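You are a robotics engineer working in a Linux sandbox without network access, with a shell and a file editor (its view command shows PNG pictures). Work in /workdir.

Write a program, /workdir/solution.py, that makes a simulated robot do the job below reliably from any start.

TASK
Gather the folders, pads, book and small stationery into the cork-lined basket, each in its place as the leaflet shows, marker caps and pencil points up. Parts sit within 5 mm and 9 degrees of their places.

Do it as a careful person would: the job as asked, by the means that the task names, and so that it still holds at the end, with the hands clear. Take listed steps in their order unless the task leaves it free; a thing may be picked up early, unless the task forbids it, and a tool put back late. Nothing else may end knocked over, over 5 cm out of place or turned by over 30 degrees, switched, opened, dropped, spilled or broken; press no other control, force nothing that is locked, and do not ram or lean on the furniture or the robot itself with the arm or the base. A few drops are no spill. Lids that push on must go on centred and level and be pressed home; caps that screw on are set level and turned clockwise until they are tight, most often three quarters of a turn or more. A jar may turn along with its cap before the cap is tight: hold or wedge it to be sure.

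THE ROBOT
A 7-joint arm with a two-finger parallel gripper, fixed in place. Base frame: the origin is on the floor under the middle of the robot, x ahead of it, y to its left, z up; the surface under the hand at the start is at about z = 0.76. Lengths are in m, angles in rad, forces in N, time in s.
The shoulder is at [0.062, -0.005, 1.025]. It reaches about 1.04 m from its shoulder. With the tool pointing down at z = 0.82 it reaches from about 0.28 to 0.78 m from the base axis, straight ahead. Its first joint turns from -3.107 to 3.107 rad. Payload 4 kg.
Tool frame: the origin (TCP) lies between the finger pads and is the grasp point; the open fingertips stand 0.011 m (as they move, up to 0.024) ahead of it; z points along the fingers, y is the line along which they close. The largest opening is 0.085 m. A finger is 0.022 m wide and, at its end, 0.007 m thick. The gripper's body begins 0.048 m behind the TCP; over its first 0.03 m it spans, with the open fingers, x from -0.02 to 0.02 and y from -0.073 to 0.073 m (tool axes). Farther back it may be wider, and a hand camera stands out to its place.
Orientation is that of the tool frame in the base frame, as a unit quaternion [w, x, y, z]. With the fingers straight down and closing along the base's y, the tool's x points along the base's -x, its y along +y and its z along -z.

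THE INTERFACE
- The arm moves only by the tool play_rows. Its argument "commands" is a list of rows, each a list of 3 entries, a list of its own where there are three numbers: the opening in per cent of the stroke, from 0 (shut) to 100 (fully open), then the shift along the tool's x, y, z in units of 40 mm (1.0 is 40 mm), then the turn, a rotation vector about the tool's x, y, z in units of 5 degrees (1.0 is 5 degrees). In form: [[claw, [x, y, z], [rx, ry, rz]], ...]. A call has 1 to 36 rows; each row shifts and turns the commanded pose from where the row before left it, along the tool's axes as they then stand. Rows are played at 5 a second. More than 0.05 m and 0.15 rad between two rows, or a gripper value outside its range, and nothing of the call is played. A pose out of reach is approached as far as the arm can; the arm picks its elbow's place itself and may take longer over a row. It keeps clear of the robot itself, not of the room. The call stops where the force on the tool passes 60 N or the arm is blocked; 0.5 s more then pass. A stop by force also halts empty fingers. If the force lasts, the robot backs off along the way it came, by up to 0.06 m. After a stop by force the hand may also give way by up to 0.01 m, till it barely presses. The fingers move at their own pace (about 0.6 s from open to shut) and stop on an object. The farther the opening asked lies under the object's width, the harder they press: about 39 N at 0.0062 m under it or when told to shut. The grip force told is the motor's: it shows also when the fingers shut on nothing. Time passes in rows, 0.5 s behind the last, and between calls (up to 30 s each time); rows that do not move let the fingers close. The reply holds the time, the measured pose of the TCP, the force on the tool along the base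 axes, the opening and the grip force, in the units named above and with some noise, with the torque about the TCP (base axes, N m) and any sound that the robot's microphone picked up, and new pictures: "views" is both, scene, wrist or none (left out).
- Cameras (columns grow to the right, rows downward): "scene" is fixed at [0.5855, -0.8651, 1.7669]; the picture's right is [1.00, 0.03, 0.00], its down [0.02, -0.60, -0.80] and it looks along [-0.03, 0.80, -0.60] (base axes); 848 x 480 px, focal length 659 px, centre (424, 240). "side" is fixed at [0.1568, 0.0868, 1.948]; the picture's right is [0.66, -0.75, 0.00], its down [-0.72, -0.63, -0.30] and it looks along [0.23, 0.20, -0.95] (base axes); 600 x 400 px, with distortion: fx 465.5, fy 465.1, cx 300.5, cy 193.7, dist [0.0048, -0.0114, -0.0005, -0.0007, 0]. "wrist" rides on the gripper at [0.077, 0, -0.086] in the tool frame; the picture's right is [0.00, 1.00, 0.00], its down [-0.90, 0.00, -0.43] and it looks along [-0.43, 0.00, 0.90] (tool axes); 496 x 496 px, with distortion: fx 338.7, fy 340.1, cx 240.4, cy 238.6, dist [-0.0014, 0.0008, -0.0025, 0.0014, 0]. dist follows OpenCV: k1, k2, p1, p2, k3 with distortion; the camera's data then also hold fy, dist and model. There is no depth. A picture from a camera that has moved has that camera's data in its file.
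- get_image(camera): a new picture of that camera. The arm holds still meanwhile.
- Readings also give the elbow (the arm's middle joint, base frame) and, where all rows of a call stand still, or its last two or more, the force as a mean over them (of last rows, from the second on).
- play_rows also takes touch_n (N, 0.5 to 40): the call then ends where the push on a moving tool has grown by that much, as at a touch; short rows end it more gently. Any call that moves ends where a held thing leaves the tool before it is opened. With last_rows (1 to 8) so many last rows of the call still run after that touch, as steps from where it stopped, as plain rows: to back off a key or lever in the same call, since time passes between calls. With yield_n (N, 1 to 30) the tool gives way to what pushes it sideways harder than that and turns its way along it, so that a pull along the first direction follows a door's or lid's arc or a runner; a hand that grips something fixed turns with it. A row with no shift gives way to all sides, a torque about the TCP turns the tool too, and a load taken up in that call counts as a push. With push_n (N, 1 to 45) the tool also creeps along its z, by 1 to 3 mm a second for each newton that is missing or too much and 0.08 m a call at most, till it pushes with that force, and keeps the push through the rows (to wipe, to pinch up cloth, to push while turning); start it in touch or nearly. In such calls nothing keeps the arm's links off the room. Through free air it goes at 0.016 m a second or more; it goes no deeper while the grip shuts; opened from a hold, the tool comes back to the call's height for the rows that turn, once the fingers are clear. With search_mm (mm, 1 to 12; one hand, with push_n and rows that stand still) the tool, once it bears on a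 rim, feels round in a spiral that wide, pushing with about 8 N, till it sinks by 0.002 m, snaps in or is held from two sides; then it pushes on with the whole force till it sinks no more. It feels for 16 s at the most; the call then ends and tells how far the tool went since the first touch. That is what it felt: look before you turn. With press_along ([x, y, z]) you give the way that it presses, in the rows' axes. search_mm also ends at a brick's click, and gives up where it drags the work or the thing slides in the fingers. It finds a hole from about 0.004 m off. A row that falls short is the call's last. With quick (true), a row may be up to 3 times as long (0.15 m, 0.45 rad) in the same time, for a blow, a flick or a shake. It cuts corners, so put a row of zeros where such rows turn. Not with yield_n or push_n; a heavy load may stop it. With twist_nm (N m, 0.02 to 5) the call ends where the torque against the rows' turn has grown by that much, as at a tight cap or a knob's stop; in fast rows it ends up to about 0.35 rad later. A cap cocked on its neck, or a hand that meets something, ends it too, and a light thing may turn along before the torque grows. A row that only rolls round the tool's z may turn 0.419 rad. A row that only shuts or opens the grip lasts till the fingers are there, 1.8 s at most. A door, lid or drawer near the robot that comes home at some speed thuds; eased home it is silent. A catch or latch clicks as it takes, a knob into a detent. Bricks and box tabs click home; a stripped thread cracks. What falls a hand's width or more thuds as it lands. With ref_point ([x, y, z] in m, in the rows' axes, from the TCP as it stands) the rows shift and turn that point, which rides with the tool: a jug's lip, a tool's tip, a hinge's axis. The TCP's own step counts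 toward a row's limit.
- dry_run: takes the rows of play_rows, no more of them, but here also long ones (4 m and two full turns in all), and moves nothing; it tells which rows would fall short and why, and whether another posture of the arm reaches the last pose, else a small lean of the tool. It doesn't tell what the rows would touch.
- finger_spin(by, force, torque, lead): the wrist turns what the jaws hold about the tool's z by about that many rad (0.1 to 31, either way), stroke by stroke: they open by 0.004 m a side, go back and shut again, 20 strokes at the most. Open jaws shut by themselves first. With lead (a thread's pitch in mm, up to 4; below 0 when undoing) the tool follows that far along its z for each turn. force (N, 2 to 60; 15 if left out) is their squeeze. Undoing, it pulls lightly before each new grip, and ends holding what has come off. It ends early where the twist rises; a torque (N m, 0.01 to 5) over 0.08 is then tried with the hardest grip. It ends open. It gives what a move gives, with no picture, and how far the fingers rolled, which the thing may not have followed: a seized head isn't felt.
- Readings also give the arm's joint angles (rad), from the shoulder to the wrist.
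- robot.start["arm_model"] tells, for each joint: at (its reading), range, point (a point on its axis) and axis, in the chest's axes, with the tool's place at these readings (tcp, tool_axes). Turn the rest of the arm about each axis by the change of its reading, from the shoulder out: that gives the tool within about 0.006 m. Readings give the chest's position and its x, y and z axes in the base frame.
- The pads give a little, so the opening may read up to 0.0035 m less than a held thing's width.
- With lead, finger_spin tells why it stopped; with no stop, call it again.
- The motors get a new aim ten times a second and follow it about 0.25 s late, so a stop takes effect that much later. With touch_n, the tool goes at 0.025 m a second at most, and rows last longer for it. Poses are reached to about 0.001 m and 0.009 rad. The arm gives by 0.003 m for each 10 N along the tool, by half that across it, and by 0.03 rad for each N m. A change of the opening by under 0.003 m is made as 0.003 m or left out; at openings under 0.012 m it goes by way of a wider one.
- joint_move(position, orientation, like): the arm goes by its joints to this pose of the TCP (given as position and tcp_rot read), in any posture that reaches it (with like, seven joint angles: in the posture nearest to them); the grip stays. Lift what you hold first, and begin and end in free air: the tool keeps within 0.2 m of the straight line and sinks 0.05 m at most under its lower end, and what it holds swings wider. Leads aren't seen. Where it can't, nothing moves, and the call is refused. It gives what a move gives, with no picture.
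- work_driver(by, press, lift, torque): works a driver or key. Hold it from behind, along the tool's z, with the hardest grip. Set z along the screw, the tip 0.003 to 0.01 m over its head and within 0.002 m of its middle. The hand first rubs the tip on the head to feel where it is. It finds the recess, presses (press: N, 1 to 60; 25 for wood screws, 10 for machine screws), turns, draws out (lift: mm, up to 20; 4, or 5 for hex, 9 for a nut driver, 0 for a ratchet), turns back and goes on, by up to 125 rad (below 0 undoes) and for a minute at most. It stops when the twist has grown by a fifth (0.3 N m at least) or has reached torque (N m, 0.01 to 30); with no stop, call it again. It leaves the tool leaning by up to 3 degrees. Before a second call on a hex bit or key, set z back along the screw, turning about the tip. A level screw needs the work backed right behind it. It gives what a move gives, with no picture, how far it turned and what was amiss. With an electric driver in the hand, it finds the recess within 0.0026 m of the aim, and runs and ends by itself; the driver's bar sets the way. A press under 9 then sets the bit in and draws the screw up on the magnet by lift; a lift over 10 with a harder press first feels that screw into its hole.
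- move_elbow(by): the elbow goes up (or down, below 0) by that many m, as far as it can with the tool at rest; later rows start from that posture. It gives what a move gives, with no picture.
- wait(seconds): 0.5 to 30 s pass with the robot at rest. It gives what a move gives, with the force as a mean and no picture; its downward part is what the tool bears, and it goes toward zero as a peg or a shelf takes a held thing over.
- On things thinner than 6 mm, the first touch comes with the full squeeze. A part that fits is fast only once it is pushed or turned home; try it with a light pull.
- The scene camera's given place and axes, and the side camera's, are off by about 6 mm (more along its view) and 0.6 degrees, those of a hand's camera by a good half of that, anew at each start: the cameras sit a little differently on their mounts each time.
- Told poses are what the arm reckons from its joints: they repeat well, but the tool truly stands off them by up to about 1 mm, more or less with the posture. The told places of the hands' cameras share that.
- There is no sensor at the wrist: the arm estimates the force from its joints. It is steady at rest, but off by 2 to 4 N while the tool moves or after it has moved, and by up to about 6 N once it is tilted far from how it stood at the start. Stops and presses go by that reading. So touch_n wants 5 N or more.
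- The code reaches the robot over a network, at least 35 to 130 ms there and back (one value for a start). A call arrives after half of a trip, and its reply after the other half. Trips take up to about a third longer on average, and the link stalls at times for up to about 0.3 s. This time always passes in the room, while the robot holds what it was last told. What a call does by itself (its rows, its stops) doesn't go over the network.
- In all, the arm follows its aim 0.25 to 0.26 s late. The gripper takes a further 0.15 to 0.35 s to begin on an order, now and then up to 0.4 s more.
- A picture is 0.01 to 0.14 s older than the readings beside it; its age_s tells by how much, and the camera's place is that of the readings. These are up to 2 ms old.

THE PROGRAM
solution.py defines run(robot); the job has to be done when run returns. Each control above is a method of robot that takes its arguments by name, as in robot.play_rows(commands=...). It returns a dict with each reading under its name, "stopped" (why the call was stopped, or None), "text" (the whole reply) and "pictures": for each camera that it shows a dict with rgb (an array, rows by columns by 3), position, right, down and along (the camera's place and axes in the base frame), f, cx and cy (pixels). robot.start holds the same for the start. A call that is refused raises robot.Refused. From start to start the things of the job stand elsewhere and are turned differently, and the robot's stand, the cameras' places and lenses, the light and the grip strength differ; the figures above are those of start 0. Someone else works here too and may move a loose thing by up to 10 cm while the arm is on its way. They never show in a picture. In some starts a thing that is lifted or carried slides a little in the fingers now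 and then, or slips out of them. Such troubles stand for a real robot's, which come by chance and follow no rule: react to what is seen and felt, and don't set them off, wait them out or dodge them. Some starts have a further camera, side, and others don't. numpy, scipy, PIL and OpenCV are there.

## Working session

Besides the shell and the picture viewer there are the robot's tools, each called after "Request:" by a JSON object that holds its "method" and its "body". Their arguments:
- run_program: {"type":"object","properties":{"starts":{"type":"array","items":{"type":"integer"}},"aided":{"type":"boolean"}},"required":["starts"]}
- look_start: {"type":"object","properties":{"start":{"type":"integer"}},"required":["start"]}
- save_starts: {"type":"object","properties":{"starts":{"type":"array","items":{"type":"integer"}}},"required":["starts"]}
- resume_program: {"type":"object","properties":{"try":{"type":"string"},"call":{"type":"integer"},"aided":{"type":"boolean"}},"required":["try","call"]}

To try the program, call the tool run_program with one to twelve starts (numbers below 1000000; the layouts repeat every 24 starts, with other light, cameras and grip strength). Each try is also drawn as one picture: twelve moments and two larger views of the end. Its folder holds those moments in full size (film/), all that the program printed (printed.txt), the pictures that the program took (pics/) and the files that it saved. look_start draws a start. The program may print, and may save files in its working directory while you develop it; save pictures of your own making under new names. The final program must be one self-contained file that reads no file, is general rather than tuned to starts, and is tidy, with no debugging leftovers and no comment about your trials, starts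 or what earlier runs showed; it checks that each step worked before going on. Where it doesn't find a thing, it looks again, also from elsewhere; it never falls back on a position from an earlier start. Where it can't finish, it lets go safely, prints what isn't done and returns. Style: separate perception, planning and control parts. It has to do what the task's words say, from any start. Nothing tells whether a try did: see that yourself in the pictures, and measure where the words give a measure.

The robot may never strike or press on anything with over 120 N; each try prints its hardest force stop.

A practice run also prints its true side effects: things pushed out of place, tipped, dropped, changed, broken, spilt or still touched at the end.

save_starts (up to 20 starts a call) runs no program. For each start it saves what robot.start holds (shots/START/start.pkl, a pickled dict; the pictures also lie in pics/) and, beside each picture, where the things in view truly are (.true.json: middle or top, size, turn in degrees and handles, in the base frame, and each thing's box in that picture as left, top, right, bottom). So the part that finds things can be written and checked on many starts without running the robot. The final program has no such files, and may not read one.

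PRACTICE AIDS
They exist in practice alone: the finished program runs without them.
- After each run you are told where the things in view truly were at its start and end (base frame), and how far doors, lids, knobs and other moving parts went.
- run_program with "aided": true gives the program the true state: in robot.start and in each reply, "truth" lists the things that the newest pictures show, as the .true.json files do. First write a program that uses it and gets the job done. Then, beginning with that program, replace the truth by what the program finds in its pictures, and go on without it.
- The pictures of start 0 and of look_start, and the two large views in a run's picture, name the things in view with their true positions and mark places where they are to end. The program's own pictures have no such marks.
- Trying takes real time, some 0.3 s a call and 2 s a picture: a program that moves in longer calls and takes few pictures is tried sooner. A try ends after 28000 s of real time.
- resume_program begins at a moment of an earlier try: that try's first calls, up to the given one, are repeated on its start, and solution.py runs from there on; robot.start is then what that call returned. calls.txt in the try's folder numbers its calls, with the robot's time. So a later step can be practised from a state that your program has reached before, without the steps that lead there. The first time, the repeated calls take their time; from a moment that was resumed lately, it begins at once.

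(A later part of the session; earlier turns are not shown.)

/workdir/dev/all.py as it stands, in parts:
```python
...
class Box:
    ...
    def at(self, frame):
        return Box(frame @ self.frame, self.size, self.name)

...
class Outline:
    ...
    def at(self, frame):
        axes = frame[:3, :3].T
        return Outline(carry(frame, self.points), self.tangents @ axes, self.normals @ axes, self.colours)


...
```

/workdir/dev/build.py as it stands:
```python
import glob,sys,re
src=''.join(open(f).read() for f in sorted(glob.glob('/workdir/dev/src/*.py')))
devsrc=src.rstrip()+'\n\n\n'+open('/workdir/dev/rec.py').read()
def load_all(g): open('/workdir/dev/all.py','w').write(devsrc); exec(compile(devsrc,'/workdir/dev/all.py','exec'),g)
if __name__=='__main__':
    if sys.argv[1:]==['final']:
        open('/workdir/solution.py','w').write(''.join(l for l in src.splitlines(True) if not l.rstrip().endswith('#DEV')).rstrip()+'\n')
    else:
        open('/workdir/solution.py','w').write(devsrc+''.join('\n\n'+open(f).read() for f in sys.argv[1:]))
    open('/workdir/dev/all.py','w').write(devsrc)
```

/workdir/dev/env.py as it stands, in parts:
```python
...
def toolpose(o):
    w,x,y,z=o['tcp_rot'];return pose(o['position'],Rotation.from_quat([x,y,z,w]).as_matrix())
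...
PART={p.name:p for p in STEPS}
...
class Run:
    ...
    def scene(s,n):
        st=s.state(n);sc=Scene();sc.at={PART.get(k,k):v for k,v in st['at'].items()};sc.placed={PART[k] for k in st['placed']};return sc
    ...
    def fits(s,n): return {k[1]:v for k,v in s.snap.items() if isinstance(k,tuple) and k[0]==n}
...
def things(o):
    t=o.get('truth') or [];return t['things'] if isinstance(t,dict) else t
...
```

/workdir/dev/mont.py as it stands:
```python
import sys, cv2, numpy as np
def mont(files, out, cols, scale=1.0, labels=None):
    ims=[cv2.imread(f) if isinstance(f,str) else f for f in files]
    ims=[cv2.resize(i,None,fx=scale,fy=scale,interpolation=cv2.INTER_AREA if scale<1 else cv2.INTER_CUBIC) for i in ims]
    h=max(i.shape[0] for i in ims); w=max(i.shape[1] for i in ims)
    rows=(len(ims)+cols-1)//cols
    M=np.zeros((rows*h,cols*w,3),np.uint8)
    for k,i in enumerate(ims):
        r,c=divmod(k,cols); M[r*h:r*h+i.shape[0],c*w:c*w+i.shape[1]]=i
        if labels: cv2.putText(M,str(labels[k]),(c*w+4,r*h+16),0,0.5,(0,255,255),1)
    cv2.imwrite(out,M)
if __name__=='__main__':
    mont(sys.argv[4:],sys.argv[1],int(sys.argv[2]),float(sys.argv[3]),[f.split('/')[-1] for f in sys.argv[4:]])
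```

```bash
cd /workdir; cat dev/src/c2_things.py dev/src/d3_scene.py
```

```text
# ======================================================================================
# The things of the job
# ======================================================================================

TABLE = 0.76
CORK_TOP = TABLE + 0.0565
CORK = np.array([0, 0, 332.1, 241.6]) * MM


@dataclass(eq=False)
class Part:
    """A thing that goes into the basket.

    Its frame has the origin under its foot, x along its width, y away from its front and z up, as it stands
    in the basket. The basket's frame lies in the middle of the cork's top: x to the right, y to the back.
    """

    name: str
    size: np.ndarray
    shape: Shape
    mouth: np.ndarray  # middle, then width and breadth, or diameter
    depth: float
    kind: str
    home: np.ndarray = None  # where it stands in the rack or lies on the pen rest
    turns: int = 1  # in how many turns about z it looks the same
    bodies: list = field(default_factory=list)

    def __post_init__(self):
        self.size, self.mouth, self.depth = np.array(self.size) * MM, np.array(self.mouth) * MM, self.depth * MM
        self.bodies = self.bodies or [Box(pose(Z * self.size[2] / 2), self.size)]
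        for body in self.bodies:
            body.name = self.name

    @property
    def seat(self):
        return pose((*self.mouth[:2], -self.depth))

    @property
    def middle(self):
        return Z * self.size[2] / 2

    @property
    def holder(self):
        return {"flat": "rack", "pack": "rack", "pen": "pen rest"}.get(self.kind)


def in_rack(x, y, lean=0.0):
    return pose(np.array([x, y, 5]) * MM, rot(X * -lean * DEG))


def on_rest(place, length, height):
    """Pens lie side by side along the rest's y, pointing along its x."""
    return pose(np.array([-length / 2, place, height]) * MM, rot(Y * 90 * DEG))


def folder(name, colour, v, y):
    shape = Shape(block(colour, 305, 6, (0, 225)))
    return Part(name, (305, 6, 225), shape, (0, v, 311.5, 9), 48.5, "flat", in_rack(0, y, 2))


def pad(name, colour, size, mouth, home, depth=48.5):
    width, thickness, height = size
    top = block("white", width, thickness, (height - 0.2, height))
    cover = block(colour, width, (-thickness / 2 - 0.1, -thickness / 2), (0, height - 0.1))
    return Part(name, size, Shape(top, cover), mouth, depth, "flat", in_rack(*home))


def marker(colour, u, place):
    shape = Shape(rod(colour, (0, 12), (2.5, 15), (12, 16.2)), rod("white", (12, 16.2), (96.3, 16.2)),
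                  rod(colour, (96.3, 16.4), (130, 16.4), (134, 15), (136, 12)))
    return Part(f"{colour} marker", (16, 16, 136), shape, (u, -45.8, 18.9), 38.5, "pen", on_rest(place, 136, 23), 0)


def pencil(name, u, place):
    shape = Shape(rod("eraser", (0, 5), (1, 6), (5, 6)), rod("glossy green", (18.3, 7), (156.5, 7)),
                  rod("wood", (156.5, 6.6), (170, 1.6)))
    return Part(name, (7.4, 7.4, 175), shape, (u, -7.8, 10.9), 43.5, "pen", on_rest(place, 175, 19), 0)


def stapler(colour, length, u, width):
    end = length / 2
    profile = [(-end, 11, 0), (-end, 11, 4), (end - 3, 11, 0), (end - 3, 11, 4), (1 - end, 8.2, 19.5),
               (-0.69 * end, 10.9, 22.5), (0.22 * end, 7.5, 28.5), (0.81 * end, 6.1, 29.8), (end - 0.5, 6.9, 24),
               (end - 7.3, 11, 23.5), (end, 6.2, 14.6)]
    shape = Shape(Piece(colour, [(x, side * y, z) for x, y, z in profile for side in (-1, 1)]))
    return Part(f"{colour} stapler", (length, 22, 29), shape, (u, -50.6, width, 26.3), 9.5, "small")


def charger(colour, u):
    shape = Shape(block(colour, 37.8, 23.6, (0, 42.5), bevel=1.7))
    bodies = [Box.spanning((-0.019, 0.019), (-0.012, 0.012), (0, 0.042)),
              Box.spanning((-0.012, 0.012), (-0.002, 0.002), (0.042, 0.061))]
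    return Part(f"{colour} charger", (38, 24, 42), shape, (u, -94.7, 42.1, 28.1), 14.5, "small", turns=2, bodies=bodies)


def battery_pack():
    shape = Shape(block("card", 75, (7.5, 8.3), (0, 110), bevel=0.3))
    bodies = [Box.spanning((-0.0375, 0.0375), (0.0075, 0.0085), (0, 0.11)),
              Box.spanning((-0.031, 0.031), (-0.0085, 0.0075), (0, 0.055))]
    return Part("battery pack", (75, 17, 110), shape, (12.1, -6.8, 79.8, 20.7), 28.5, "pack", in_rack(-90, -130),
                bodies=bodies)


def glue_stick():
    shape = Shape(rod("black", (0, 20.6), (11.4, 20.6)), rod("orange", (11.4, 21.3), (84.5, 21.3), (85.5, 19.3)))
    return Part("glue stick", (21, 21, 85.5), shape, (135.1, -91.8, 23.8), 28.5, "small", turns=0)


def cuboid(name, colour, size, mouth, turns):
    return Part(name, size, Shape(block(colour, size[0], size[1], (0, size[2]))), mouth, 14.5, "small", turns=turns)


STEPS = [  # in the leaflet's order
    folder("manila folder", "manila", 103.2, -4),
    folder("payroll folder", "teal", 78.2, 38),
    pad("blue steno pad", "sky", (146, 8, 214), (80, 52.2, 151.6, 11.5), (-80, -87.5)),
    pad("yellow steno pad", "yellow", (146, 8, 214), (-80, 52.2, 151.6, 11.5), (80, -46)),
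    pad("black notebook", "black", (142, 8, 195), (80, 25.2, 147.7, 11.6), (-80, -46)),
    pad("red notebook", "red", (142, 8, 195), (-80, 25.2, 147.7, 11.6), (79.3, -88.3)),
    battery_pack(),
    pad("book", "purple", (110, 16, 175), (-97.9, -6.8, 115.7, 19.7), (59.5, -129.7), 43.5),
    pencil("left pencil", 98.1, 40),
    pencil("right pencil", 138.1, -40),
    marker("red", 68.1, 0),
    marker("green", 105.1, -80),
    marker("blue", 142.1, 80),
    stapler("yellow", 66, -7.8, 71.2),
    stapler("red", 92, -107.7, 97.3),
    charger("teal", -79.8),
    charger("grey", -134.8),
    glue_stick(),
    cuboid("pink cube", "pink", (45, 45, 41.6), (66.1, -88.7, 49, 49), 4),
    cuboid("staple box", "blue", (60, 20, 38), (-11.8, -94.6, 64.2, 24), 2),
]


def pockets(parts, borders=()):
    return Pattern(*([part.mouth for part in parts if len(part.mouth) == n] for n in (4, 3)), borders)


BASKET = pockets(STEPS, [CORK])
RACKED = [part for part in STEPS if part.kind in ("flat", "pack")]
STAPLERS = [part for part in STEPS if part.kind == "small" and part.turns == 1]
PENS = [part for part in STEPS if part.kind == "pen"]
PENCILS = [part for part in PENS if part.name.endswith("pencil")]
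LEAFLET_LEAN = turn(X * -30 * DEG)
LEAFLET = Assembly([(Shape(block("paper", 420, (0, 1), (0, 300))), LEAFLET_LEAN)])


def solid(name, x, y, z):
    return Box.spanning(*np.array([x, y, z]) * MM, name)


FIXTURES = {
    "basket": [solid("cork", (-178, 178), (-133, 133), (-56, 0))]
    + [solid("rim", (-181, 181), (side * 123, side * 136), (-56, 4)) for side in (-1, 1)]
    + [solid("rim", (side * 168, side * 181), (-136, 136), (-56, 4)) for side in (-1, 1)],
    "rack": [solid("rack", (-168, 168), (-157, 67), (0, 35))],
    "pen rest": [solid("pen rest", (-46, 46), (-102, 102), (0, 6))]
    + [solid("rail", (side * 36, side * 45), (-102, 102), (0, 24)) for side in (-1, 1)],
    "leaflet": [solid("leaflet", (-215, 215), (-5, 10), (0, 305)).at(LEAFLET_LEAN),
                solid("leaflet", (-215, 215), (150, 260), (0, 250))],
}


# ======================================================================================
# Perception: where the things are
# ======================================================================================

ON_TABLE = (0.01, 0.01, 1e-4, 1e-4, 1e-4, 0.15)
ASKEW = (0.01, 0.01, 0.003, 0.05, 0.05, 0.15)
ALL_ROUND = np.arange(0, 360, 2) * DEG
MOST_LEAN = 6.5 * MM  # at a part's top; its middle is then some 3.5 mm from its place


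class Scene:
    """What is known of the things' poses, by fixture name or by part."""

    def __init__(self):
        self.at = {}
        self.placed = set()
        self.ground = None  # the stretch of table on which the things were found

    def seat(self, part):
        return self.at["basket"] @ part.seat

    def put_in(self, part):
        self.at[part] = self.seat(part)
        self.placed.add(part)

    def lean(self, part, frame):
        """How far the top of a part at this pose is from over its pocket; along a slot does not count."""
        seat = self.seat(part)
        offset = carry(inverse(seat) @ frame, Z * part.size[2])
        return seat[:3, :3] @ (offset * [part.kind != "flat", 1, 0])

    def leans(self, part, frame, strictness=1.0):
        return part.kind in ("flat", "pen") and np.linalg.norm(self.lean(part, frame)) > MOST_LEAN * strictness

    def move(self, thing, frame):
        """Notes a thing's new pose; what stands in it goes along."""
        for part in self.members(thing):
            self.at[part] = frame @ inverse(self.at[thing]) @ self.at[part]
        self.at[thing] = frame

    def members(self, fixture):
        if fixture == "basket":
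            return [part for part in STEPS if part in self.placed]
        return [part for part in STEPS if self.holder(part) == fixture]

    def holder(self, part):
        """The rack or the pen rest, if the part is in its place there."""
        if part in self.at and part.holder in self.at:
            home = self.at[part.holder] @ part.home
            if np.linalg.norm(carry(self.at[part], part.middle) - carry(home, part.middle)) < 0.03:
                return part.holder
        return None

    def boxes_of(self, thing):
        return [box.at(self.at[thing]) for box in (FIXTURES[thing] if thing in FIXTURES else thing.bodies)]

    def boxes(self, without=()):
        return [box for thing in self.at if thing not in without for box in self.boxes_of(thing)]

    def doubles(self, part):
        """The boxes of the other parts that look just like this one."""
        alike = [other for other in PENCILS if part in PENCILS and other is not part and other in self.at]
        return [other.bodies[0].grown(3 * MM).at(self.at[other]) for other in alike]

    def hiders(self, without=()):
        """The boxes that may hide a thing from the camera."""
        return [box for box in self.boxes(without) if box.name != "rail"]


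def points_inside(piece):
    corners = piece.corners[np.linspace(0, len(piece.corners) - 1, 12).astype(int)]
    middle = piece.corners.mean(0)
    return np.vstack([middle + share * (corners - middle) for share in (0.3, 0.7)])


def points_round(low, high, height, count=6):
    """Points on a level rectangle."""
    xs, ys = np.linspace(low[0], high[0], count), np.linspace(low[1], high[1], count)
    return np.array([(x, y, height) for x in xs for y in ys if x in xs[[0, -1]] or y in ys[[0, -1]]])


def colour_marks(part, frame):
    """Marks for a part's colours, and against the same colours before and behind it."""
    marks = []
    for piece in part.shape.pieces:
        inside = points_inside(piece)
        if part in RACKED:  # only their tops can be seen
            inside[:, 2] = np.maximum(inside[:, 2], part.size[2] - (0.03 if piece.colour != "white" else 0))
        inside = carry(frame, inside)
        beside = np.vstack([inside[::2] + Y * 0.016, inside[1::2] - Y * 0.016])
        marks += [(piece.colour, 1, inside), (piece.colour, -0.7, beside)]
    return marks


def best_of(fits):
    return max(fits, key=Fit.merit, default=Fit(np.eye(4), 0, 0))


def best_fit(shape, guesses, views, freedom, hiders=lambda guess: (), reaches=(8, 4, 2), **options):
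    return best_of(fit_shape(shape, guess, views, freedom, hiders(guess), reaches, **options) for guess in guesses)


def search_basket(scene, views, centre, reach, yaws=ALL_ROUND):
    """Finds the basket by the pattern of the pockets in its cork, and by what stands in it."""
    patterns = [Pattern([], [], BASKET.borders)]
    for kinds in (("flat",), ("pack", "small"), ("pen",)):
        empty = [part for part in STEPS if part.kind in kinds and part not in scene.placed]
        patterns += [pockets(empty)] if empty else []
    marks = []
    for pattern in patterns:
        edges = pattern.outline(None, 0.02)
        marks += [(RELIEF, side, edges.points - side * 4 * MM * edges.normals) for side in (1, -1)]
    for part in scene.placed:
        marks += [(colour, weight / 4, points) for colour, weight, points in colour_marks(part, part.seat)]
    guesses = [frame for _, frame in scan(views, marks, np.r_[centre[:2], CORK_TOP], reach, yaws, keep=6)]

    def contents(guess):
        return [body.at(guess @ part.seat).grown(2 * MM) for part in scene.placed for body in part.bodies]

    freedom = (0.01, 0.01, 0.0005 if scene.placed else 0.005, 0.002, 0.002, 0.05)
    return best_fit(BASKET, guesses, views, freedom, contents)


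def calibrate(scene, views, basket):
    """The error of the camera's mount, from views of the basket; also gives the basket's pose."""
    step, basket = np.zeros(12), upright(*basket[:2, 3], CORK_TOP, yaw_of(basket))
    apparent = [search_basket(scene, [view], basket[:3, 3], 0.05, yaws_from(basket, -6, 6, 1)).frame for view in views]
    for reach, tolerance in ((3, 10), (5, 1.25), (2, 0.7), (2, 0.7)):
        sightings = [find_edges(view, BASKET, frame, reach) for view, frame in zip(views, apparent)]

        def misses(trial):
            frame, mount = basket @ twist(trial[6:]), twist(trial[:6])
            return np.concatenate([s.misses(frame, s.view.told @ mount) for s in sightings])

        weights = np.concatenate([s.weights for s in sightings])
        freedom = [0.03] * 3 + [0.06] * 3 + [0.05, 0.05, 0.0003, 0.001, 0.001, 0.1]
        step = solve_robustly(misses, weights, freedom, tolerance, step)
        apparent = [basket @ twist(step[6:])] * len(views)
        for view in views:
            view.adjust(twist(step[:6]), (1, 1, 1))
    support = np.sum(np.abs(misses(step)) < 1) / max(1, sum(s.expected for s in sightings))
    return twist(step[:6]), Fit(basket @ twist(step[6:]), support, len(weights))


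def colour_gains(views, basket):
    """Factors for red, green and blue that give the cork its usual colour."""
    edges = Pattern(BASKET.rectangles).outline(None, 0.01)
    cork = carry(basket, edges.points - 4 * MM * edges.normals)
    samples = []
    for view in views:
        pixels = view.project(cork)
        samples.append(view.sample(view.raw, pixels[None])[0][view.shows(pixels)])
    return CORK_RGB / np.median(np.vstack(samples), axis=0)


def search_holder(fixture, parts, views, centre, reach, yaws):
    """Finds the rack or the pen rest by the parts that are still in it."""
    marks = [mark for part in parts for mark in colour_marks(part, part.home)]
    guesses = [frame for _, frame in scan(views, marks, np.r_[centre[:2], TABLE], reach, yaws, keep=4)]

    def members(guess):
        bodies = [body.grown(-0.4 * MM).at(guess @ part.home) for part in parts for body in part.bodies]
        return bodies + [FIXTURES["rack"][0].at(guess)] if fixture == "rack" else []

    return best_fit(Assembly((part.shape, part.home) for part in parts), guesses, views, ON_TABLE, members)


def search_leaflet(views, centre, reach, yaws):
    def border(inset):
        sheet = points_round((-0.21 + inset, inset), (0.21 - inset, 0.3 - inset), 0, 9)
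        return carry(LEAFLET_LEAN, sheet[:, [0, 2, 1]])

    marks = [("paper", 1, border(6 * MM)), ("paper", -1, border(-10 * MM))]
    guesses = [frame for _, frame in scan(views, marks, np.r_[centre[:2], TABLE], reach, yaws, step=6 * MM)]
    return best_fit(LEAFLET, guesses, views, (0.02, 0.02, 0.003, 0.02, 1e-4, 0.1), reaches=(14, 8, 4, 3))


def search_part(scene, part, views, centre, reach, rest=np.eye(4), level=TABLE):
    """Finds a part that rests in the given way on a level surface."""
    piece = max(part.shape.pieces, key=lambda p: np.ptp(p.corners, axis=0).prod())
    corners = carry(rest, piece.corners)
    low, high, top = corners.min(0) - 7 * MM, corners.max(0) + 7 * MM, corners[:, 2].max()
    telling = part.shape.pieces if part.kind == "pen" else [piece]
    marks = [(p.colour, 1, carry(rest, points_inside(p))) for p in telling]
    marks.append((piece.colour, -1, points_round(low, high, top * 0.8)))
    if piece.colour == "orange":  # much like the table, but brighter
        lid, ring = points_round(low / 4, high / 4, top, 3), points_round(low, high, top)
        marks += [(key, sign, points) for key in ("bright orange", RELIEF) for sign, points in ((1, lid), (-1, ring))]
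    if rest[2, 2] < 0.9:
        yaws = np.arange(0, 360, 4) * DEG
    else:
        yaws = np.arange(0, 360 / max(part.turns, 2), 10) * DEG if part.turns else [0.0]
    others, bodies = Boxes(scene.boxes(without=[part, "pen rest"])), Boxes(part.bodies)
    places = [frame @ rest for _, frame in scan(views, marks, np.r_[centre[:2], level], reach, yaws, keep=8)]
    guesses = [frame for frame in places if bodies.gap_to(others, frame) > -4 * MM][:4]
    if part in STAPLERS and rest[2, 2] > 0.9:
        guesses += [frame @ turn(Z * np.pi) for frame in guesses]
    fits = [best_fit(part.shape, guesses, views, freedom, lambda guess: scene.hiders([part]), pivot=inverse(rest))
            for freedom in ([ON_TABLE, ASKEW] if part in PENS else [ON_TABLE])]
    return fits[-1] if fits[-1].support > fits[0].support + 0.1 else fits[0]


def search_dropped(scene, part, views, centre):
    """Finds a part that may have been moved or may have fallen, standing or lying."""
    lying = [pose(Z * part.size[1] / 2) @ turn(X * side * np.pi / 2) @ pose(-part.middle) for side in (1, -1)]
    rests = {"flat": [], "pen": lying[:1]}.get(part.kind, [np.eye(4)] + lying[:2 if part.turns == 1 else 1])
    levels = [TABLE]
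    for fixture, level in (("basket", CORK_TOP), ("pen rest", TABLE + 0.018), ("rack", TABLE + 0.035)):
        if fixture in scene.at and Boxes(scene.boxes_of(fixture)).distances(np.array([centre])).min() < 0.06:
            levels.append(level)
    fits = [search_part(scene, part, views, centre, 0.2, rest, level) for rest in rests for level in levels]
    return best_of(fits)


def track_basket(scene, views):
    """The basket's pose, if the views show it about where it was."""
    hiders = [box.grown(1.5 * MM) for box in scene.hiders(without=["basket"])]
    return fit_shape(BASKET, scene.at["basket"], views, (0.003, 0.003, 1e-5, 1e-5, 1e-5, 0.01), hiders, (6, 3, 2))


def track_part(scene, part, views, spin=0.0):
    """A part's pose, if the views show it about where it was, but for a given turn."""
    frame, pivot = scene.at[part] @ turn(Z * spin), np.eye(4)
    if scene.holder(part) == "rack":
        freedom = (0.0005, 0.001, 0.0003, 2 * DEG, 1e-4, 0.03)
    elif frame[2, 2] < 0.9:
        freedom, pivot = ON_TABLE, pose(part.middle, frame[:3, :3].T)
    else:
        freedom = (0.005, 0.005, 0.0003, 1e-4, 1e-4, 0.1 if part.turns else 1e-4)
    return fit_shape(part.shape, frame, views, freedom, scene.hiders([part]), (14, 7, 3, 2), pivot, 0.3)


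def track_seated(scene, part, views):
    """The pose of a part in its pocket, where a slender one may lean."""
    pivot, leans = pose(Z * part.depth / 2), [0 * Z]
    freedom = (0.0015, 0.0015, 0.0005, 0.01, 0.01, 0.03 if part.turns else 1e-4)
    if part.kind == "flat":
        leans += [X * lean * DEG for lean in (-4, -2, 2, 4)]
        freedom = (0.0015, 0.0007, 0.0003, 0.03, 0.002, 0.01)
    elif part.kind == "pen":
        leans += [rot(Z * heading * DEG) @ X * 4 * DEG for heading in range(0, 360, 45)]
        freedom = (0.001, 0.001, 0.0003, 0.03, 0.03, 1e-4)
    guesses = [scene.seat(part) @ pivot @ turn(lean) @ inverse(pivot) for lean in leans]
    hiders = scene.hiders([part])
    fits = [fit_shape(part.shape, guess, views, freedom, hiders, (10, 5, 2), pivot, 0.3) for guess in guesses]
    return best_of(fit for fit in fits if np.linalg.norm(scene.lean(part, fit.frame)) < 0.02)


def shows_seated(part, fit):
    """An empty pocket lends the outline of a small part more support than that of a slender one."""
    return fit.holds(0.6 if part.kind == "small" else 0.42)


def slide_of(part, view, frame):
    """How far a gripped folder or pad that stands square is from this pose, along its width."""
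    width, thickness, height = part.size / MM
    shape = part.shape if len(part.shape.pieces) == 1 else Shape(block("paper", width, thickness - 0.3, (0, height)))
    freedom, top = (0.002, 0.0005, 0.0005, 0.003, 0.002, 0.003), pose(Z * part.size[2])
    fits = [fit_shape(shape, frame @ pose(X * shift), [view], freedom, (), (5, 2.5, 1.5), top, 0.3)
            for shift in np.arange(-20, 21, 2) * MM]
    return (inverse(frame) @ max(fits, key=lambda fit: fit.support).frame @ top)[0, 3]


def facing(views, point, count=2):
    """The views that have a point nearest to their middle."""
    return sorted(views, key=lambda view: np.linalg.norm(view.project(point) - view.centre))[:count]
```

```bash
cd /workdir; grep -n "====\|TROUBLE\|grip\|NOTE\|near\|track\|plan\|insert" runs/018_start105/trace.txt | head -40 | cut -c1-220; cat dev/t43.py; cat dev/calls.py
```

```text
13:  28 ==== manila folder t=63 wall 79 cpu 10
14:  28 plan cost 4.4 final True short 0.0 lean 0.5
15:  32 track sup 0.80 n 100 d 0.0 0.0 0.1 r -0.0 -0.0 -0.2
16:  34 near sup 0.75 n 88 d 0.0 0.0 0.1 r -0.0 -0.0 0.0
17:  37 grip width 6.0 want 6.0
20:  46 insert aside 0.0 0.0 0.0 sunk 47.7 of 48.2 stopped False
22:  49 ==== payroll folder t=125 wall 161 cpu 18
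23:  49 plan cost 3.9 final True short 4.0 lean 0.5
24:  52 track sup 0.37 n 100 d 0.0 0.0 -0.0 r -0.0 0.0 0.4
25:  54 near sup 0.45 n 88 d 0.0 0.0 -0.0 r -0.2 0.0 -0.4
26:  57 grip width 6.0 want 6.0
29:  63 TROUBLE why the way down was not free
30:  64 ==== payroll folder t=161 wall 211 cpu 21
34:  79 TROUBLE why the way down was not free
35:  80 ==== payroll folder t=193 wall 275 cpu 24
37:  84 TROUBLE why the way down was not free
38:  85 ==== payroll folder t=200 wall 291 cpu 24
41:  95 TROUBLE why the way down was not free
42:  96 ==== payroll folder t=217 wall 337 cpu 25
44: 100 TROUBLE why the way down was not free
45: 101 ==== payroll folder t=222 wall 348 cpu 25
47: 107 NOTE out of reach
48: 107 NOTE unwind
51: 115 TROUBLE why the basket was not found again
54: 123 ==== blue steno pad t=270 wall 423 cpu 29
55: 123 plan cost 0.3 final True short 0.0 lean 0.0
56: 126 track sup 0.10 n 125 d 0.0 0.3 0.0 r -0.4 0.0 -0.1
57: 127 TROUBLE why it is not where it was
58: 128 ==== blue steno pad t=276 wall 430 cpu 30
71: 143 TROUBLE why it was not found
72: 144 ==== yellow steno pad t=295 wall 451 cpu 32
73: 144 plan cost 0.6 final True short 0.0 lean 0.0
74: 147 track sup 0.00 n 93 d 0.0 0.0 0.0 r 0.0 0.0 0.0
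75: 148 TROUBLE why it is not where it was
76: 149 ==== yellow steno pad t=302 wall 458 cpu 32
86: 158 TROUBLE why it was not found
87: 159 ==== black notebook t=314 wall 475 cpu 34
88: 159 plan cost 2.3 final True short 0.0 lean 0.0
89: 162 track sup 0.02 n 98 d 0.0 -0.0 -0.0 r 0.3 0.0 -0.1
90: 163 TROUBLE why it is not where it was
from env import *
rows={}
for d in sorted(sum([glob.glob(f'/workdir/runs/{a}*') for a in sys.argv[1:]],[])):
    if not os.path.exists(d+'/snap.pkl'): continue
    R=Run(d.split('/')[-1]);T=open(d+'/trace.txt').read().splitlines()
    for l in T:
        if ' grip width' in l:
            n=int(l.split()[0]);p=R.part(n)
            if p is None or n+1>=len(R.log) or (d.endswith('018_start105') and n>60): continue
            a,b=R.log[n][2],R.log[n+1][2];z=R.log[n-1][2]
            if 'wrist_force' not in b or b['stopped']: continue
            mv=0
            if p.holder=='rack' and len(things(a))==len(things(b)):
                ds=sorted(np.linalg.norm(np.array(t['centre'])-u['centre']) for t,u in zip(things(a),things(b)));mv=ds[-2]*1000
            y=toolpose(a)[:3,1]
            rows.setdefault(p.name,[]).append((b['wrist_force'][2],(b['grip_width']-a['grip_width'])*1000,mv,np.dot(y,np.array(a['wrist_force'])-z['wrist_force']),d[-11:],n))
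for p in STEPS:
    r=rows[p.name];f=np.array([x[0] for x in r]);w=np.array([x[1] for x in r]);s=np.array([x[3] for x in r])
    print('%-17s'%p.name,len(r),'Fz %.1f sd %.1f min %.1f'%(np.median(f),f.std(),f.min()),'dw %.1f..%.1f'%(w.min(),w.max()),'side sd %.1f max %.1f'%(s.std(),abs(s).max()),[(x[4],x[5],round(x[2])) for x in r if x[2]>2.5][:5])
from env import *
R=Run(sys.argv[1]);K=Kinematics(R.log[0][2])
for n in range(int(sys.argv[2]),int(sys.argv[3])+1):
    name,k,o=R.log[n]
    if 'refused' in o: print(n,name,'REFUSED',np.round(k.get('position'),3),np.round(k.get('like'),2));continue
    if 'joint angles' not in o: print(n,name);continue
    q=np.array(o['joint angles']);T=toolpose(o)
    print(n,name[:10],len(k.get('commands',[])),'p',np.round(T[:3,3],3),'z',np.round(T[:3,2],2),'q',np.round(q,2),'st %.2f'%K.stretch(T),'strain %.1f'%K.strain(q),'like' if 'like' in k else '',np.round(np.array(k['like'])-q,1) if 'like' in k and np.abs(wrap(np.array(k['like'])-q)).max()>.15 else '',(o['stopped'] or '')[:40])
```

```bash
cd /workdir; cat dev/env.py; cat dev/rec.py; cat dev/t45.py
```

```text
import sys,pickle,json,time; sys.path.insert(0,'/workdir/dev')
import build; build.load_all(globals())
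from geo import load,bgr,start
from mont import mont
np.set_printoptions(suppress=True,precision=4,linewidth=170)
def rec(run): return pickle.load(open(f'/workdir/runs/{run}/rec.pkl','rb'))
def campose(c): return pose(c['position'],Rotation.from_matrix(np.array([c['right'],c['down'],c['along']]).T).as_matrix())
def toolpose(o):
    w,x,y,z=o['tcp_rot'];return pose(o['position'],Rotation.from_quat([x,y,z,w]).as_matrix())
def pics(run):
    out=[];last=None
    for n,k,o in rec(run):
        if 'position' in o: last=o
        if n!='start' and 'wrist' in (o.get('pictures') or {}): out.append((o['pictures']['wrist'],last))
    return out
PART={p.name:p for p in STEPS}
def overlay(v,items,k=2,hiders=(),box=None,edges=True):
    im=cv2.resize(np.uint8(255*np.clip(v.rgb[:,:,::-1]/255,0,1)**0.8),None,fx=k,fy=k,interpolation=cv2.INTER_CUBIC)
    for sh,fr in items:
        o=visible_outline(v,sh,fr,hiders)
        if not len(o.points): continue
        for x,y in v.project(carry(fr,o.points)): cv2.circle(im,(int(round((x+.5)*k-.5)),int(round((y+.5)*k-.5))),1,(255,0,255),-1)
    if box is not None:
        x,y=np.clip(v.project(np.array(box[0])),box[1],496-box[1]).astype(int)*k;r=box[1]*k;im=im[y-r:y+r,x-r:x+r]
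    return im
def truth(run):
    t=rec(run)[0][2]['truth']; return t['things'] if isinstance(t,dict) else t
def worst(hand,boxes,tool):
    r=[(Boxes([h]).gap_to(Boxes([b]),tool),h.name,b.name) for b in boxes if Boxes(hand).gap_to(Boxes([b]),tool)<0.03 for h in hand]
    g=min(r) if r else (.03,'','');return '%.1f %s/%s'%(g[0]*1000,g[1],g[2])
def scene_upto(s,name):
    S=pickle.load(open('/workdir/dev/scenes.pkl','rb'));k=Kinematics(start(s));sc=Scene();sc.at={PART.get(n,n):f for n,f in S[s].items()};P=Planner(k,sc);P.surveyed=True
    for p in STEPS:
        if p.name==name: return k,sc,P,p
        sc.at[p]=sc.seat(p);sc.placed.add(p)
import glob,os
def rundir(r): return sorted(glob.glob(f'/workdir/runs/{r}*'))[0] if not os.path.isdir(f'/workdir/runs/{r}') else f'/workdir/runs/{r}'
class Run:
    def __init__(s,r):
        s.d=rundir(r);s.log=pickle.load(open(s.d+'/rec.pkl','rb'));s.snap=pickle.load(open(s.d+'/snap.pkl','rb'));s.marks=sorted(k for k in s.snap if isinstance(k,int))
    def state(s,n): return s.snap[max([m for m in s.marks if m<n] or s.marks[:1])]
    def part(s,n): return PART.get(s.state(n)['label'][5:])
    def scene(s,n):
        st=s.state(n);sc=Scene();sc.at={PART.get(k,k):v for k,v in st['at'].items()};sc.placed={PART[k] for k in st['placed']};return sc
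    def reading(s,n): return next(o for _,_,o in s.log[n::-1] if 'grip_width' in o)
    def picture(s,n,cam='wrist'):
        p=dict(s.log[n][2]['pictures'][cam]);p['rgb']=cv2.imdecode(p['rgb'],1);return p
    def view(s,n):
        st=s.state(n) if s.marks else dict(mount=np.eye(4),gains=(1,1,1));return View(s.picture(n),s.reading(n)['grip_width'],st['mount'],st['gains'])
    def fits(s,n): return {k[1]:v for k,v in s.snap.items() if isinstance(k,tuple) and k[0]==n}
    def shots(s): return [i for i,(n,k,o) in enumerate(s.log) if n=='get_image' and 'wrist' in o['pictures']]
    def planner(s,n):  # ground set below
        P=Planner(Kinematics(s.log[0][2]),s.scene(n));P.scene.ground=Delaunay([f[:2,3] for f in s.snap[s.marks[0]]["at"].values()]);return P
def things(o):
    t=o.get('truth') or [];return t['things'] if isinstance(t,dict) else t
def nearest(o,point):
    T=things(o)
    return min(T,key=lambda t:np.linalg.norm(np.array(t['centre'])-point)) if T else None
import pickle as _pickle, time as _time, copy as _copy, traceback as _tb
_T0=_time.time();_LOG=[];_LINES=[];_SNAP={}
class Recorder:
    def __init__(s,r): s._r=r; s.start=r.start; s.Refused=r.Refused; _LOG.clear();_LINES.clear();_SNAP.clear();_LOG.append(('start',{},s.strip(r.start)))
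    def strip(s,o):
        o=dict(o)
        if o.get('pictures'): o['pictures']={k:dict(v,rgb=cv2.imencode('.png',np.asarray(v['rgb']))[1]) for k,v in o['pictures'].items()}
        return o
    def __getattr__(s,n):
        f=getattr(s._r,n)
        def g(**k):
            try: o=f(**k)
            except s.Refused as e: _LOG.append((n,k,{'refused':str(e)}));trace('REFUSED',why=str(e));raise
            _LOG.append((n,k,s.strip(o)))
            if o.get('stopped'): trace('STOP',call=n,why=o['stopped'][:70],force=np.array(o['wrist_force']))
            return o
        return g
    def save(s):
        _pickle.dump(_LOG,open('rec.pkl','wb'));_pickle.dump(_SNAP,open('snap.pkl','wb'));open('trace.txt','w').write('\n'.join(_LINES)+'\n')
def _nm(k): return k if isinstance(k,str) else k.name
def trace(label,job=None,fit=None,was=None,**kw):
    n=len(_LOG)-1;t='%4d %s'%(n,label)
    if job is not None:
        _SNAP[n]=dict(at={_nm(k):v.copy() for k,v in job.scene.at.items()},placed=[p.name for p in job.scene.placed],mount=job.pilot.mount,gains=job.pilot.gains,claw=job.arm.claw,label=label)
        t+=' t=%.0f wall %.0f cpu %.0f'%(job.arm.reading['time'],_time.time()-_T0,_time.process_time())
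    if fit is not None:
        _SNAP[(n,label)]=(fit.frame,was)
        t+=' sup %.2f n %d'%(fit.support,fit.count)
        if was is not None:
            d=inverse(was)@fit.frame;t+=' d %s r %s'%(' '.join('%.1f'%x for x in d[:3,3]*1000),' '.join('%.1f'%x for x in np.degrees(rotvec(d))))
    for k,v in kw.items(): t+=' %s %s'%(k,' '.join('%.1f'%x for x in np.ravel(v)) if isinstance(v,(float,np.ndarray)) else str(v)[:70])
    _LINES.append(t)

FAULTS={}
def fault(where,h,part):
    f=FAULTS.get((where,part.name))
    if f: FAULTS[where,part.name]=f[1:];trace('NOTE fault '+where);f[0](h,part)
from jit import *
for s in map(int,sys.argv[1:]):
    k,sc=known(s) if s<100 else jittered(s);P=Planner(k,sc);out=[]
    for p in STEPS[:8]:
        if p.kind=='flat':
            a=next(P.plans(p,sc.at[p],grasps(p),seatings(p)))
            standing=sc.at["basket"]@pose((p.mouth[0],p.mouth[1]-p.mouth[3]/2-8*MM,0));obs=P.obstacles(without=[p])
            G=list(sighting_grasps(p,a.grasp))
            old=next(P.plans(p,standing,G,seatings(p)),None)
            if old is None:
                st=[g for g in G if np.isfinite(P.station_cost([standing@g.tool,shifted(standing@g.tool,Z*HOVER)],Boxes(hand_boxes(g.ajar)),obs))]
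                sp=[g for g in G if P.best_spot(g,seatings(p),obs)]
                out.append('%s: of %d stand %d seat %d both %d'%(p.name,len(G),len(st),len(sp),sum(any(g is h for h in sp) for g in st)))
        sc.put_in(p)
    print(s,out,flush=True)
```

```bash
cd /workdir/dev; cat > t46.py <<'E'
from env import *
R=Run('018_start105')
for n in range(52,64):
    name,k,o=R.log[n]
    if 'position' not in o: continue
    T=toolpose(o)
    pf=[t for t in things(o) if 'payroll' in t['name'] or 'folder' in t['name']]
    print(n,name,len(k.get('commands',[])),np.round(T[:3,3],4),'F',o['wrist_force'],'M',o['moment'],'w',o['grip_width'],o['grip_force'],o['stopped'])
    for t in things(o):
        if 'folder' in t['name'] or 'steno' in t['name']: print('     ',t['name'],t['centre'],{k:v for k,v in t.items() if k not in('name','centre','box','size','handles')})
sc=R.scene(54);p=PART['payroll folder'];print(sc.at[p]);print(sc.at['rack']);print(R.fits(52),R.fits(54))
print(toolpose(R.log[57][2]))
E
python3 t46.py
```

```text
53 play_rows 8 [0.1259 0.6599 1.0221] F [1.6, -1.2, 1.6] M [-0.01, 0.18, 0.42] w 0.02 0.0 None
      manila folder [0.52, 0.476, 0.88] {'yaw': -45.0, 'tilt': 0, 'foot_top_z': [0.768, 0.993]}
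      payroll folder [0.14, 0.667, 0.878] {'yaw': 44.0, 'tilt': 2, 'foot_top_z': [0.765, 0.99]}
      steno pad [0.259, 0.659, 0.872] {'yaw': 44.0, 'tilt': 0, 'foot_top_z': [0.765, 0.979]}
      steno pad [0.172, 0.518, 0.872] {'yaw': 44.0, 'tilt': 0, 'foot_top_z': [0.765, 0.979]}
55 play_rows 4 [0.1247 0.6606 1.0224] F [1.4, -1.1, 0.9] M [-0.04, -0.05, 0.09] w 0.02 0.1 None
      manila folder [0.52, 0.476, 0.88] {'yaw': -45.0, 'tilt': 0, 'foot_top_z': [0.768, 0.993]}
      payroll folder [0.14, 0.667, 0.878] {'yaw': 44.0, 'tilt': 2, 'foot_top_z': [0.765, 0.99]}
      steno pad [0.259, 0.659, 0.872] {'yaw': 44.0, 'tilt': 0, 'foot_top_z': [0.765, 0.979]}
      steno pad [0.172, 0.518, 0.872] {'yaw': 44.0, 'tilt': 0, 'foot_top_z': [0.765, 0.979]}
56 play_rows 13 [0.1339 0.6679 0.9893] F [0.4, -1.8, -0.5] M [0.0, 0.09, 0.23] w 0.02 0.0 None
      manila folder [0.52, 0.476, 0.88] {'yaw': -45.0, 'tilt': 0, 'foot_top_z': [0.768, 0.993]}
      payroll folder [0.14, 0.667, 0.878] {'yaw': 44.0, 'tilt': 2, 'foot_top_z': [0.765, 0.99]}
      steno pad [0.259, 0.659, 0.872] {'yaw': 44.0, 'tilt': 0, 'foot_top_z': [0.765, 0.979]}
      steno pad [0.172, 0.518, 0.872] {'yaw': 44.0, 'tilt': 0, 'foot_top_z': [0.765, 0.979]}
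57 play_rows 2 [0.1335 0.6676 0.9896] F [1.9, -3.5, 1.2] M [-0.09, 0.3, 0.24] w 0.006 42.5 None
      manila folder [0.52, 0.476, 0.88] {'yaw': -45.0, 'tilt': 0, 'foot_top_z': [0.768, 0.993]}
      payroll folder [0.14, 0.668, 0.877] {'yaw': 44.0, 'tilt': 2, 'foot_top_z': [0.765, 0.99]}
      steno pad [0.259, 0.659, 0.872] {'yaw': 44.0, 'tilt': 0, 'foot_top_z': [0.765, 0.979]}
      steno pad [0.172, 0.518, 0.872] {'yaw': 44.0, 'tilt': 0, 'foot_top_z': [0.765, 0.979]}
58 play_rows 10 [0.134  0.6679 1.0331] F [0.6, -0.4, -15.5] M [0.85, 1.21, 0.04] w 0.0095 43.9 None
      manila folder [0.52, 0.476, 0.88] {'yaw': -45.0, 'tilt': 0, 'foot_top_z': [0.768, 0.993]}
      payroll folder [0.13, 0.68, 0.921] {'yaw': 44.0, 'tilt': 7, 'foot_top_z': [0.809, 1.033]}
      steno pad [0.25, 0.671, 0.899] {'yaw': 44.0, 'tilt': 12, 'foot_top_z': [0.793, 1.004]}
      steno pad [0.164, 0.529, 0.892] {'yaw': 44.0, 'tilt': 12, 'foot_top_z': [0.786, 0.997]}
59 play_rows 12 [0.1243 0.5675 1.23  ] F [2.9, 0.7, -13.5] M [0.44, 1.22, 0.1] w 0.01 44.1 None
      manila folder [0.52, 0.476, 0.88] {'yaw': -45.0, 'tilt': 0, 'foot_top_z': [0.768, 0.993]}
      payroll folder [0.118, 0.58, 1.118] {'yaw': 44.0, 'tilt': 8, 'foot_top_z': [1.006, 1.23]}
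      steno pad [0.238, 0.571, 1.093] {'yaw': 44.0, 'tilt': 13, 'foot_top_z': [0.988, 1.198]}
      steno pad [0.152, 0.43, 1.085] {'yaw': 44.0, 'tilt': 13, 'foot_top_z': [0.98, 1.191]}
60 joint_move 0 [0.3879 0.3403 1.23  ] F [0.5, 0.9, -15.9] M [0.44, -0.64, 0.14] w 0.0088 43.7 None
      manila folder [0.52, 0.476, 0.88] {'yaw': -45.0, 'tilt': 0, 'foot_top_z': [0.768, 0.993]}
      payroll folder [0.407, 0.352, 1.119] {'yaw': -44.0, 'tilt': 12, 'foot_top_z': [1.008, 1.23]}
      steno pad [0.402, 0.233, 1.087] {'yaw': -45.0, 'tilt': 17, 'foot_top_z': [0.983, 1.19]}
      steno pad [0.26, 0.316, 1.075] {'yaw': -45.0, 'tilt': 17, 'foot_top_z': [0.972, 1.179]}
62 play_rows 13 [0.4733 0.4375 1.0838] F [0.3, 0.1, -2.7] M [-0.13, 0.05, 0.26] w 0.006 43.0 stopped in row 11: the force on the tool changed by as much as was asked; the commanded pose now lies on the row's line, as far along as the tool got
      manila folder [0.52, 0.476, 0.88] {'yaw': -45.0, 'tilt': 0, 'foot_top_z': [0.768, 0.993]}
      payroll folder [0.477, 0.435, 0.97] {'yaw': -46.0, 'tilt': 1, 'foot_top_z': [0.857, 1.084]}
      steno pad [0.496, 0.341, 0.93] {'yaw': -44.0, 'tilt': 2, 'foot_top_z': [0.823, 1.037]}
      steno pad [0.349, 0.421, 0.93] {'yaw': -44.0, 'tilt': 0, 'foot_top_z': [0.823, 1.037]}
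63 play_rows 5 [0.4733 0.4369 1.094 ] F [0.1, 0.0, -2.0] M [-0.09, 0.17, 0.06] w 0.006 42.9 None
      manila folder [0.52, 0.476, 0.88] {'yaw': -45.0, 'tilt': 0, 'foot_top_z': [0.768, 0.993]}
      payroll folder [0.479, 0.436, 0.981] {'yaw': -46.0, 'tilt': 2, 'foot_top_z': [0.868, 1.093]}
      steno pad [0.496, 0.341, 0.93] {'yaw': -44.0, 'tilt': 2, 'foot_top_z': [0.823, 1.037]}
      steno pad [0.35, 0.421, 0.93] {'yaw': -44.0, 'tilt': 0, 'foot_top_z': [0.823, 1.037]}
[[ 0.724  -0.6894 -0.0241  0.1431]
 [ 0.6898  0.7236  0.0253  0.664 ]
 [-0.     -0.0349  0.9994  0.765 ]
 [ 0.      0.      0.      1.    ]]
[[ 0.724  -0.6898  0.      0.1693]
 [ 0.6898  0.724  -0.      0.6364]
 [-0.      0.      1.      0.76  ]
 [ 0.      0.      0.      1.    ]]
{'track': (array([[ 0.7193, -0.6943, -0.0244,  0.1431],
       [ 0.6947,  0.7189,  0.0256,  0.664 ],
       [-0.0002, -0.0353,  0.9994,  0.765 ],
       [ 0.    ,  0.    ,  0.    ,  1.    ]]), array([[ 0.724 , -0.6894, -0.0241,  0.1431],
       [ 0.6898,  0.7236,  0.0253,  0.664 ],
       [-0.    , -0.0349,  0.9994,  0.765 ],
       [ 0.    ,  0.    ,  0.    ,  1.    ]]))} {'near': (array([[ 0.724 , -0.6893, -0.0265,  0.1431],
       [ 0.6898,  0.7234,  0.0278,  0.664 ],
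       [ 0.    , -0.0384,  0.9993,  0.7649],
       [ 0.    ,  0.    ,  0.    ,  1.    ]]), array([[ 0.7193, -0.6943, -0.0244,  0.1431],
       [ 0.6947,  0.7189,  0.0256,  0.664 ],
       [-0.0002, -0.0353,  0.9994,  0.765 ],
       [ 0.    ,  0.    ,  0.    ,  1.    ]]))}
[[ 0.6665  0.6922  0.2768  0.1335]
 [ 0.6601 -0.7205  0.2124  0.6676]
 [ 0.3465  0.0411 -0.9372  0.9896]
 [ 0.      0.      0.      1.    ]]
```

```bash
cd /workdir; grep -n "==== blue marker" runs/018_start77/trace.txt | head -3; awk '/==== blue marker/{f=1} /==== yellow stapler/{f=0} f' runs/018_start77/trace.txt | grep -v STOP | cut -c1-130 | head -70; cd dev; python3 t45.py 8 9
```

```text
147: 350 ==== blue marker t=824 wall 870 cpu 39
154: 364 ==== blue marker t=854 wall 896 cpu 40
178: 410 ==== blue marker t=941 wall 986 cpu 42
 350 ==== blue marker t=824 wall 870 cpu 39
 350 plan cost 2.0 final True short 2.0 lean 0.0
 356 track sup 0.86 n 115 d -0.0 -1.7 0.1 r 0.1 -0.0 -0.0
 358 near sup 0.82 n 124 d -0.0 0.1 -0.3 r 0.0 -0.0 0.0
 361 grip width 15.7 want 16.0
 363 TROUBLE why it slipped from the fingers
 364 ==== blue marker t=854 wall 896 cpu 40
 372 pen rest sup 0.61 n 163 d -59.8 45.4 -0.0 r -0.0 0.0 -32.3
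 372 blue marker sup 0.60 n 156 d 0.0 1.5 0.0 r -0.2 0.0 0.0
 372 plan cost 2.0 final True short 2.0 lean 0.0
 376 track sup 0.61 n 115 d 0.0 5.4 1.8 r 2.4 -0.0 -0.0
 378 near sup 0.56 n 124 d -0.0 -0.0 0.1 r 0.0 -0.0 0.0
 381 grip width 15.7 want 16.0
 386 basket sup 0.95 n 35 d 0.4 0.5 -0.0 r 0.0 0.0 -0.1
 388 basket sup 0.85 n 184 d 0.5 -0.1 -0.0 r 0.0 0.0 -0.0
 390 insert aside 0.0 -0.0 0.0 sunk -2.3 of 36.2 stopped True
 393 insert aside -1.4 -1.4 0.0 sunk -2.0 of 36.2 stopped True
 396 insert aside 1.4 1.4 -0.0 sunk -2.4 of 36.2 stopped True
 399 insert aside 1.1 -1.1 0.0 sunk -2.3 of 36.2 stopped True
 402 insert aside -1.1 1.1 0.0 sunk -2.2 of 36.2 stopped True
 405 insert aside -3.2 -3.2 0.0 sunk -2.0 of 36.2 stopped True
 408 insert aside 3.2 3.2 -0.0 sunk -2.5 of 36.2 stopped True
 409 TROUBLE why it does not go into its pocket
 410 ==== blue marker t=941 wall 986 cpu 42
 416 basket sup 0.94 n 375 d -0.1 -0.7 -0.0 r 0.0 -0.0 0.2
 422 plan cost 2.0 final True short 0.0 lean 0.0
 425 track sup 0.60 n 113 d 0.0 1.1 -0.1 r 0.7 -0.0 0.0
 427 near sup 0.57 n 124 d 0.0 0.4 -0.1 r 0.2 -0.0 0.0
 430 grip width 15.7 want 16.0
 435 basket sup 0.95 n 38 d 0.3 1.2 -0.0 r 0.0 0.0 -0.4
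 437 basket sup 0.86 n 182 d 0.6 0.7 -0.0 r 0.0 0.0 -0.2
 439 insert aside 0.0 -0.0 0.0 sunk -1.5 of 38.2 stopped True
 442 insert aside -1.4 -1.4 0.0 sunk -1.5 of 38.2 stopped True
 445 insert aside 1.4 1.4 0.0 sunk -1.8 of 38.2 stopped True
 448 insert aside 1.1 -1.1 0.0 sunk -1.5 of 38.2 stopped True
 451 insert aside -1.1 1.1 0.0 sunk -1.6 of 38.2 stopped True
 454 insert aside -3.2 -3.2 0.0 sunk -1.6 of 38.2 stopped True
 457 insert aside 3.2 3.2 0.0 sunk -1.8 of 38.2 stopped True
 458 TROUBLE why it does not go into its pocket
 459 ==== blue marker t=1050 wall 1128 cpu 45
 465 basket sup 0.93 n 367 d -0.2 0.1 0.0 r -0.0 -0.0 0.0
 471 plan cost 2.0 final True short 0.0 lean 0.0
 474 track sup 0.62 n 115 d 0.0 0.7 0.7 r 0.3 -0.0 -0.0
 476 near sup 0.56 n 124 d -0.0 0.1 0.0 r 0.1 -0.0 0.0
 479 grip width 15.7 want 16.0
 484 basket sup 0.95 n 36 d 0.9 0.8 -0.0 r 0.0 0.0 -0.3
 486 basket sup 0.86 n 184 d 0.7 0.3 -0.0 r 0.0 0.0 -0.2
 488 insert aside 0.0 -0.0 0.0 sunk -4.4 of 38.2 stopped True
 491 insert aside -1.4 -1.4 0.0 sunk -4.2 of 38.2 stopped True
 494 insert aside 1.4 1.4 0.0 sunk -4.5 of 38.2 stopped True
 497 insert aside 1.1 -1.1 0.0 sunk -4.4 of 38.2 stopped True
 500 insert aside -1.1 1.1 0.0 sunk -4.5 of 38.2 stopped True
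 503 insert aside -3.2 -3.2 0.0 sunk -4.0 of 38.2 stopped True
 506 insert aside 3.2 3.2 0.0 sunk -4.5 of 38.2 stopped True
 507 TROUBLE why it does not go into its pocket
 508 ==== blue marker t=1154 wall 1242 cpu 48
 514 basket sup 0.94 n 367 d -0.2 -0.2 -0.0 r 0.0 0.0 0.0
 520 plan cost 2.0 final True short 0.0 lean 0.0
 523 track sup 0.61 n 113 d 0.0 0.2 -1.7 r 0.1 -0.0 0.0
 525 near sup 0.55 n 124 d 0.0 0.3 -0.1 r 0.1 -0.0 0.0
 528 grip width 15.7 want 16.0
 533 basket sup 0.91 n 33 d 0.3 1.2 -0.0 r 0.0 0.0 -0.3
 535 basket sup 0.86 n 182 d 0.8 0.6 -0.0 r 0.0 0.0 -0.2
 537 insert aside 0.0 -0.0 0.0 sunk -2.5 of 38.2 stopped True
 540 insert aside -1.4 -1.4 0.0 sunk -2.4 of 38.2 stopped True
 543 insert aside 1.4 1.4 0.0 sunk -2.4 of 38.2 stopped True
 546 insert aside 1.1 -1.1 0.0 sunk -2.0 of 38.2 stopped True
 549 insert aside -1.1 1.1 0.0 sunk -2.4 of 38.2 stopped True
 552 insert aside -3.2 -3.2 0.0 sunk -2.1 of 38.2 stopped True
 555 insert aside 3.2 3.2 0.0 sunk -2.5 of 38.2 stopped True
8 ['manila folder: of 15 stand 0 seat 6 both 0', 'payroll folder: of 15 stand 7 seat 14 both 7']
9 ['manila folder: of 15 stand 1 seat 11 both 1', 'payroll folder: of 15 stand 15 seat 15 both 15']
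```

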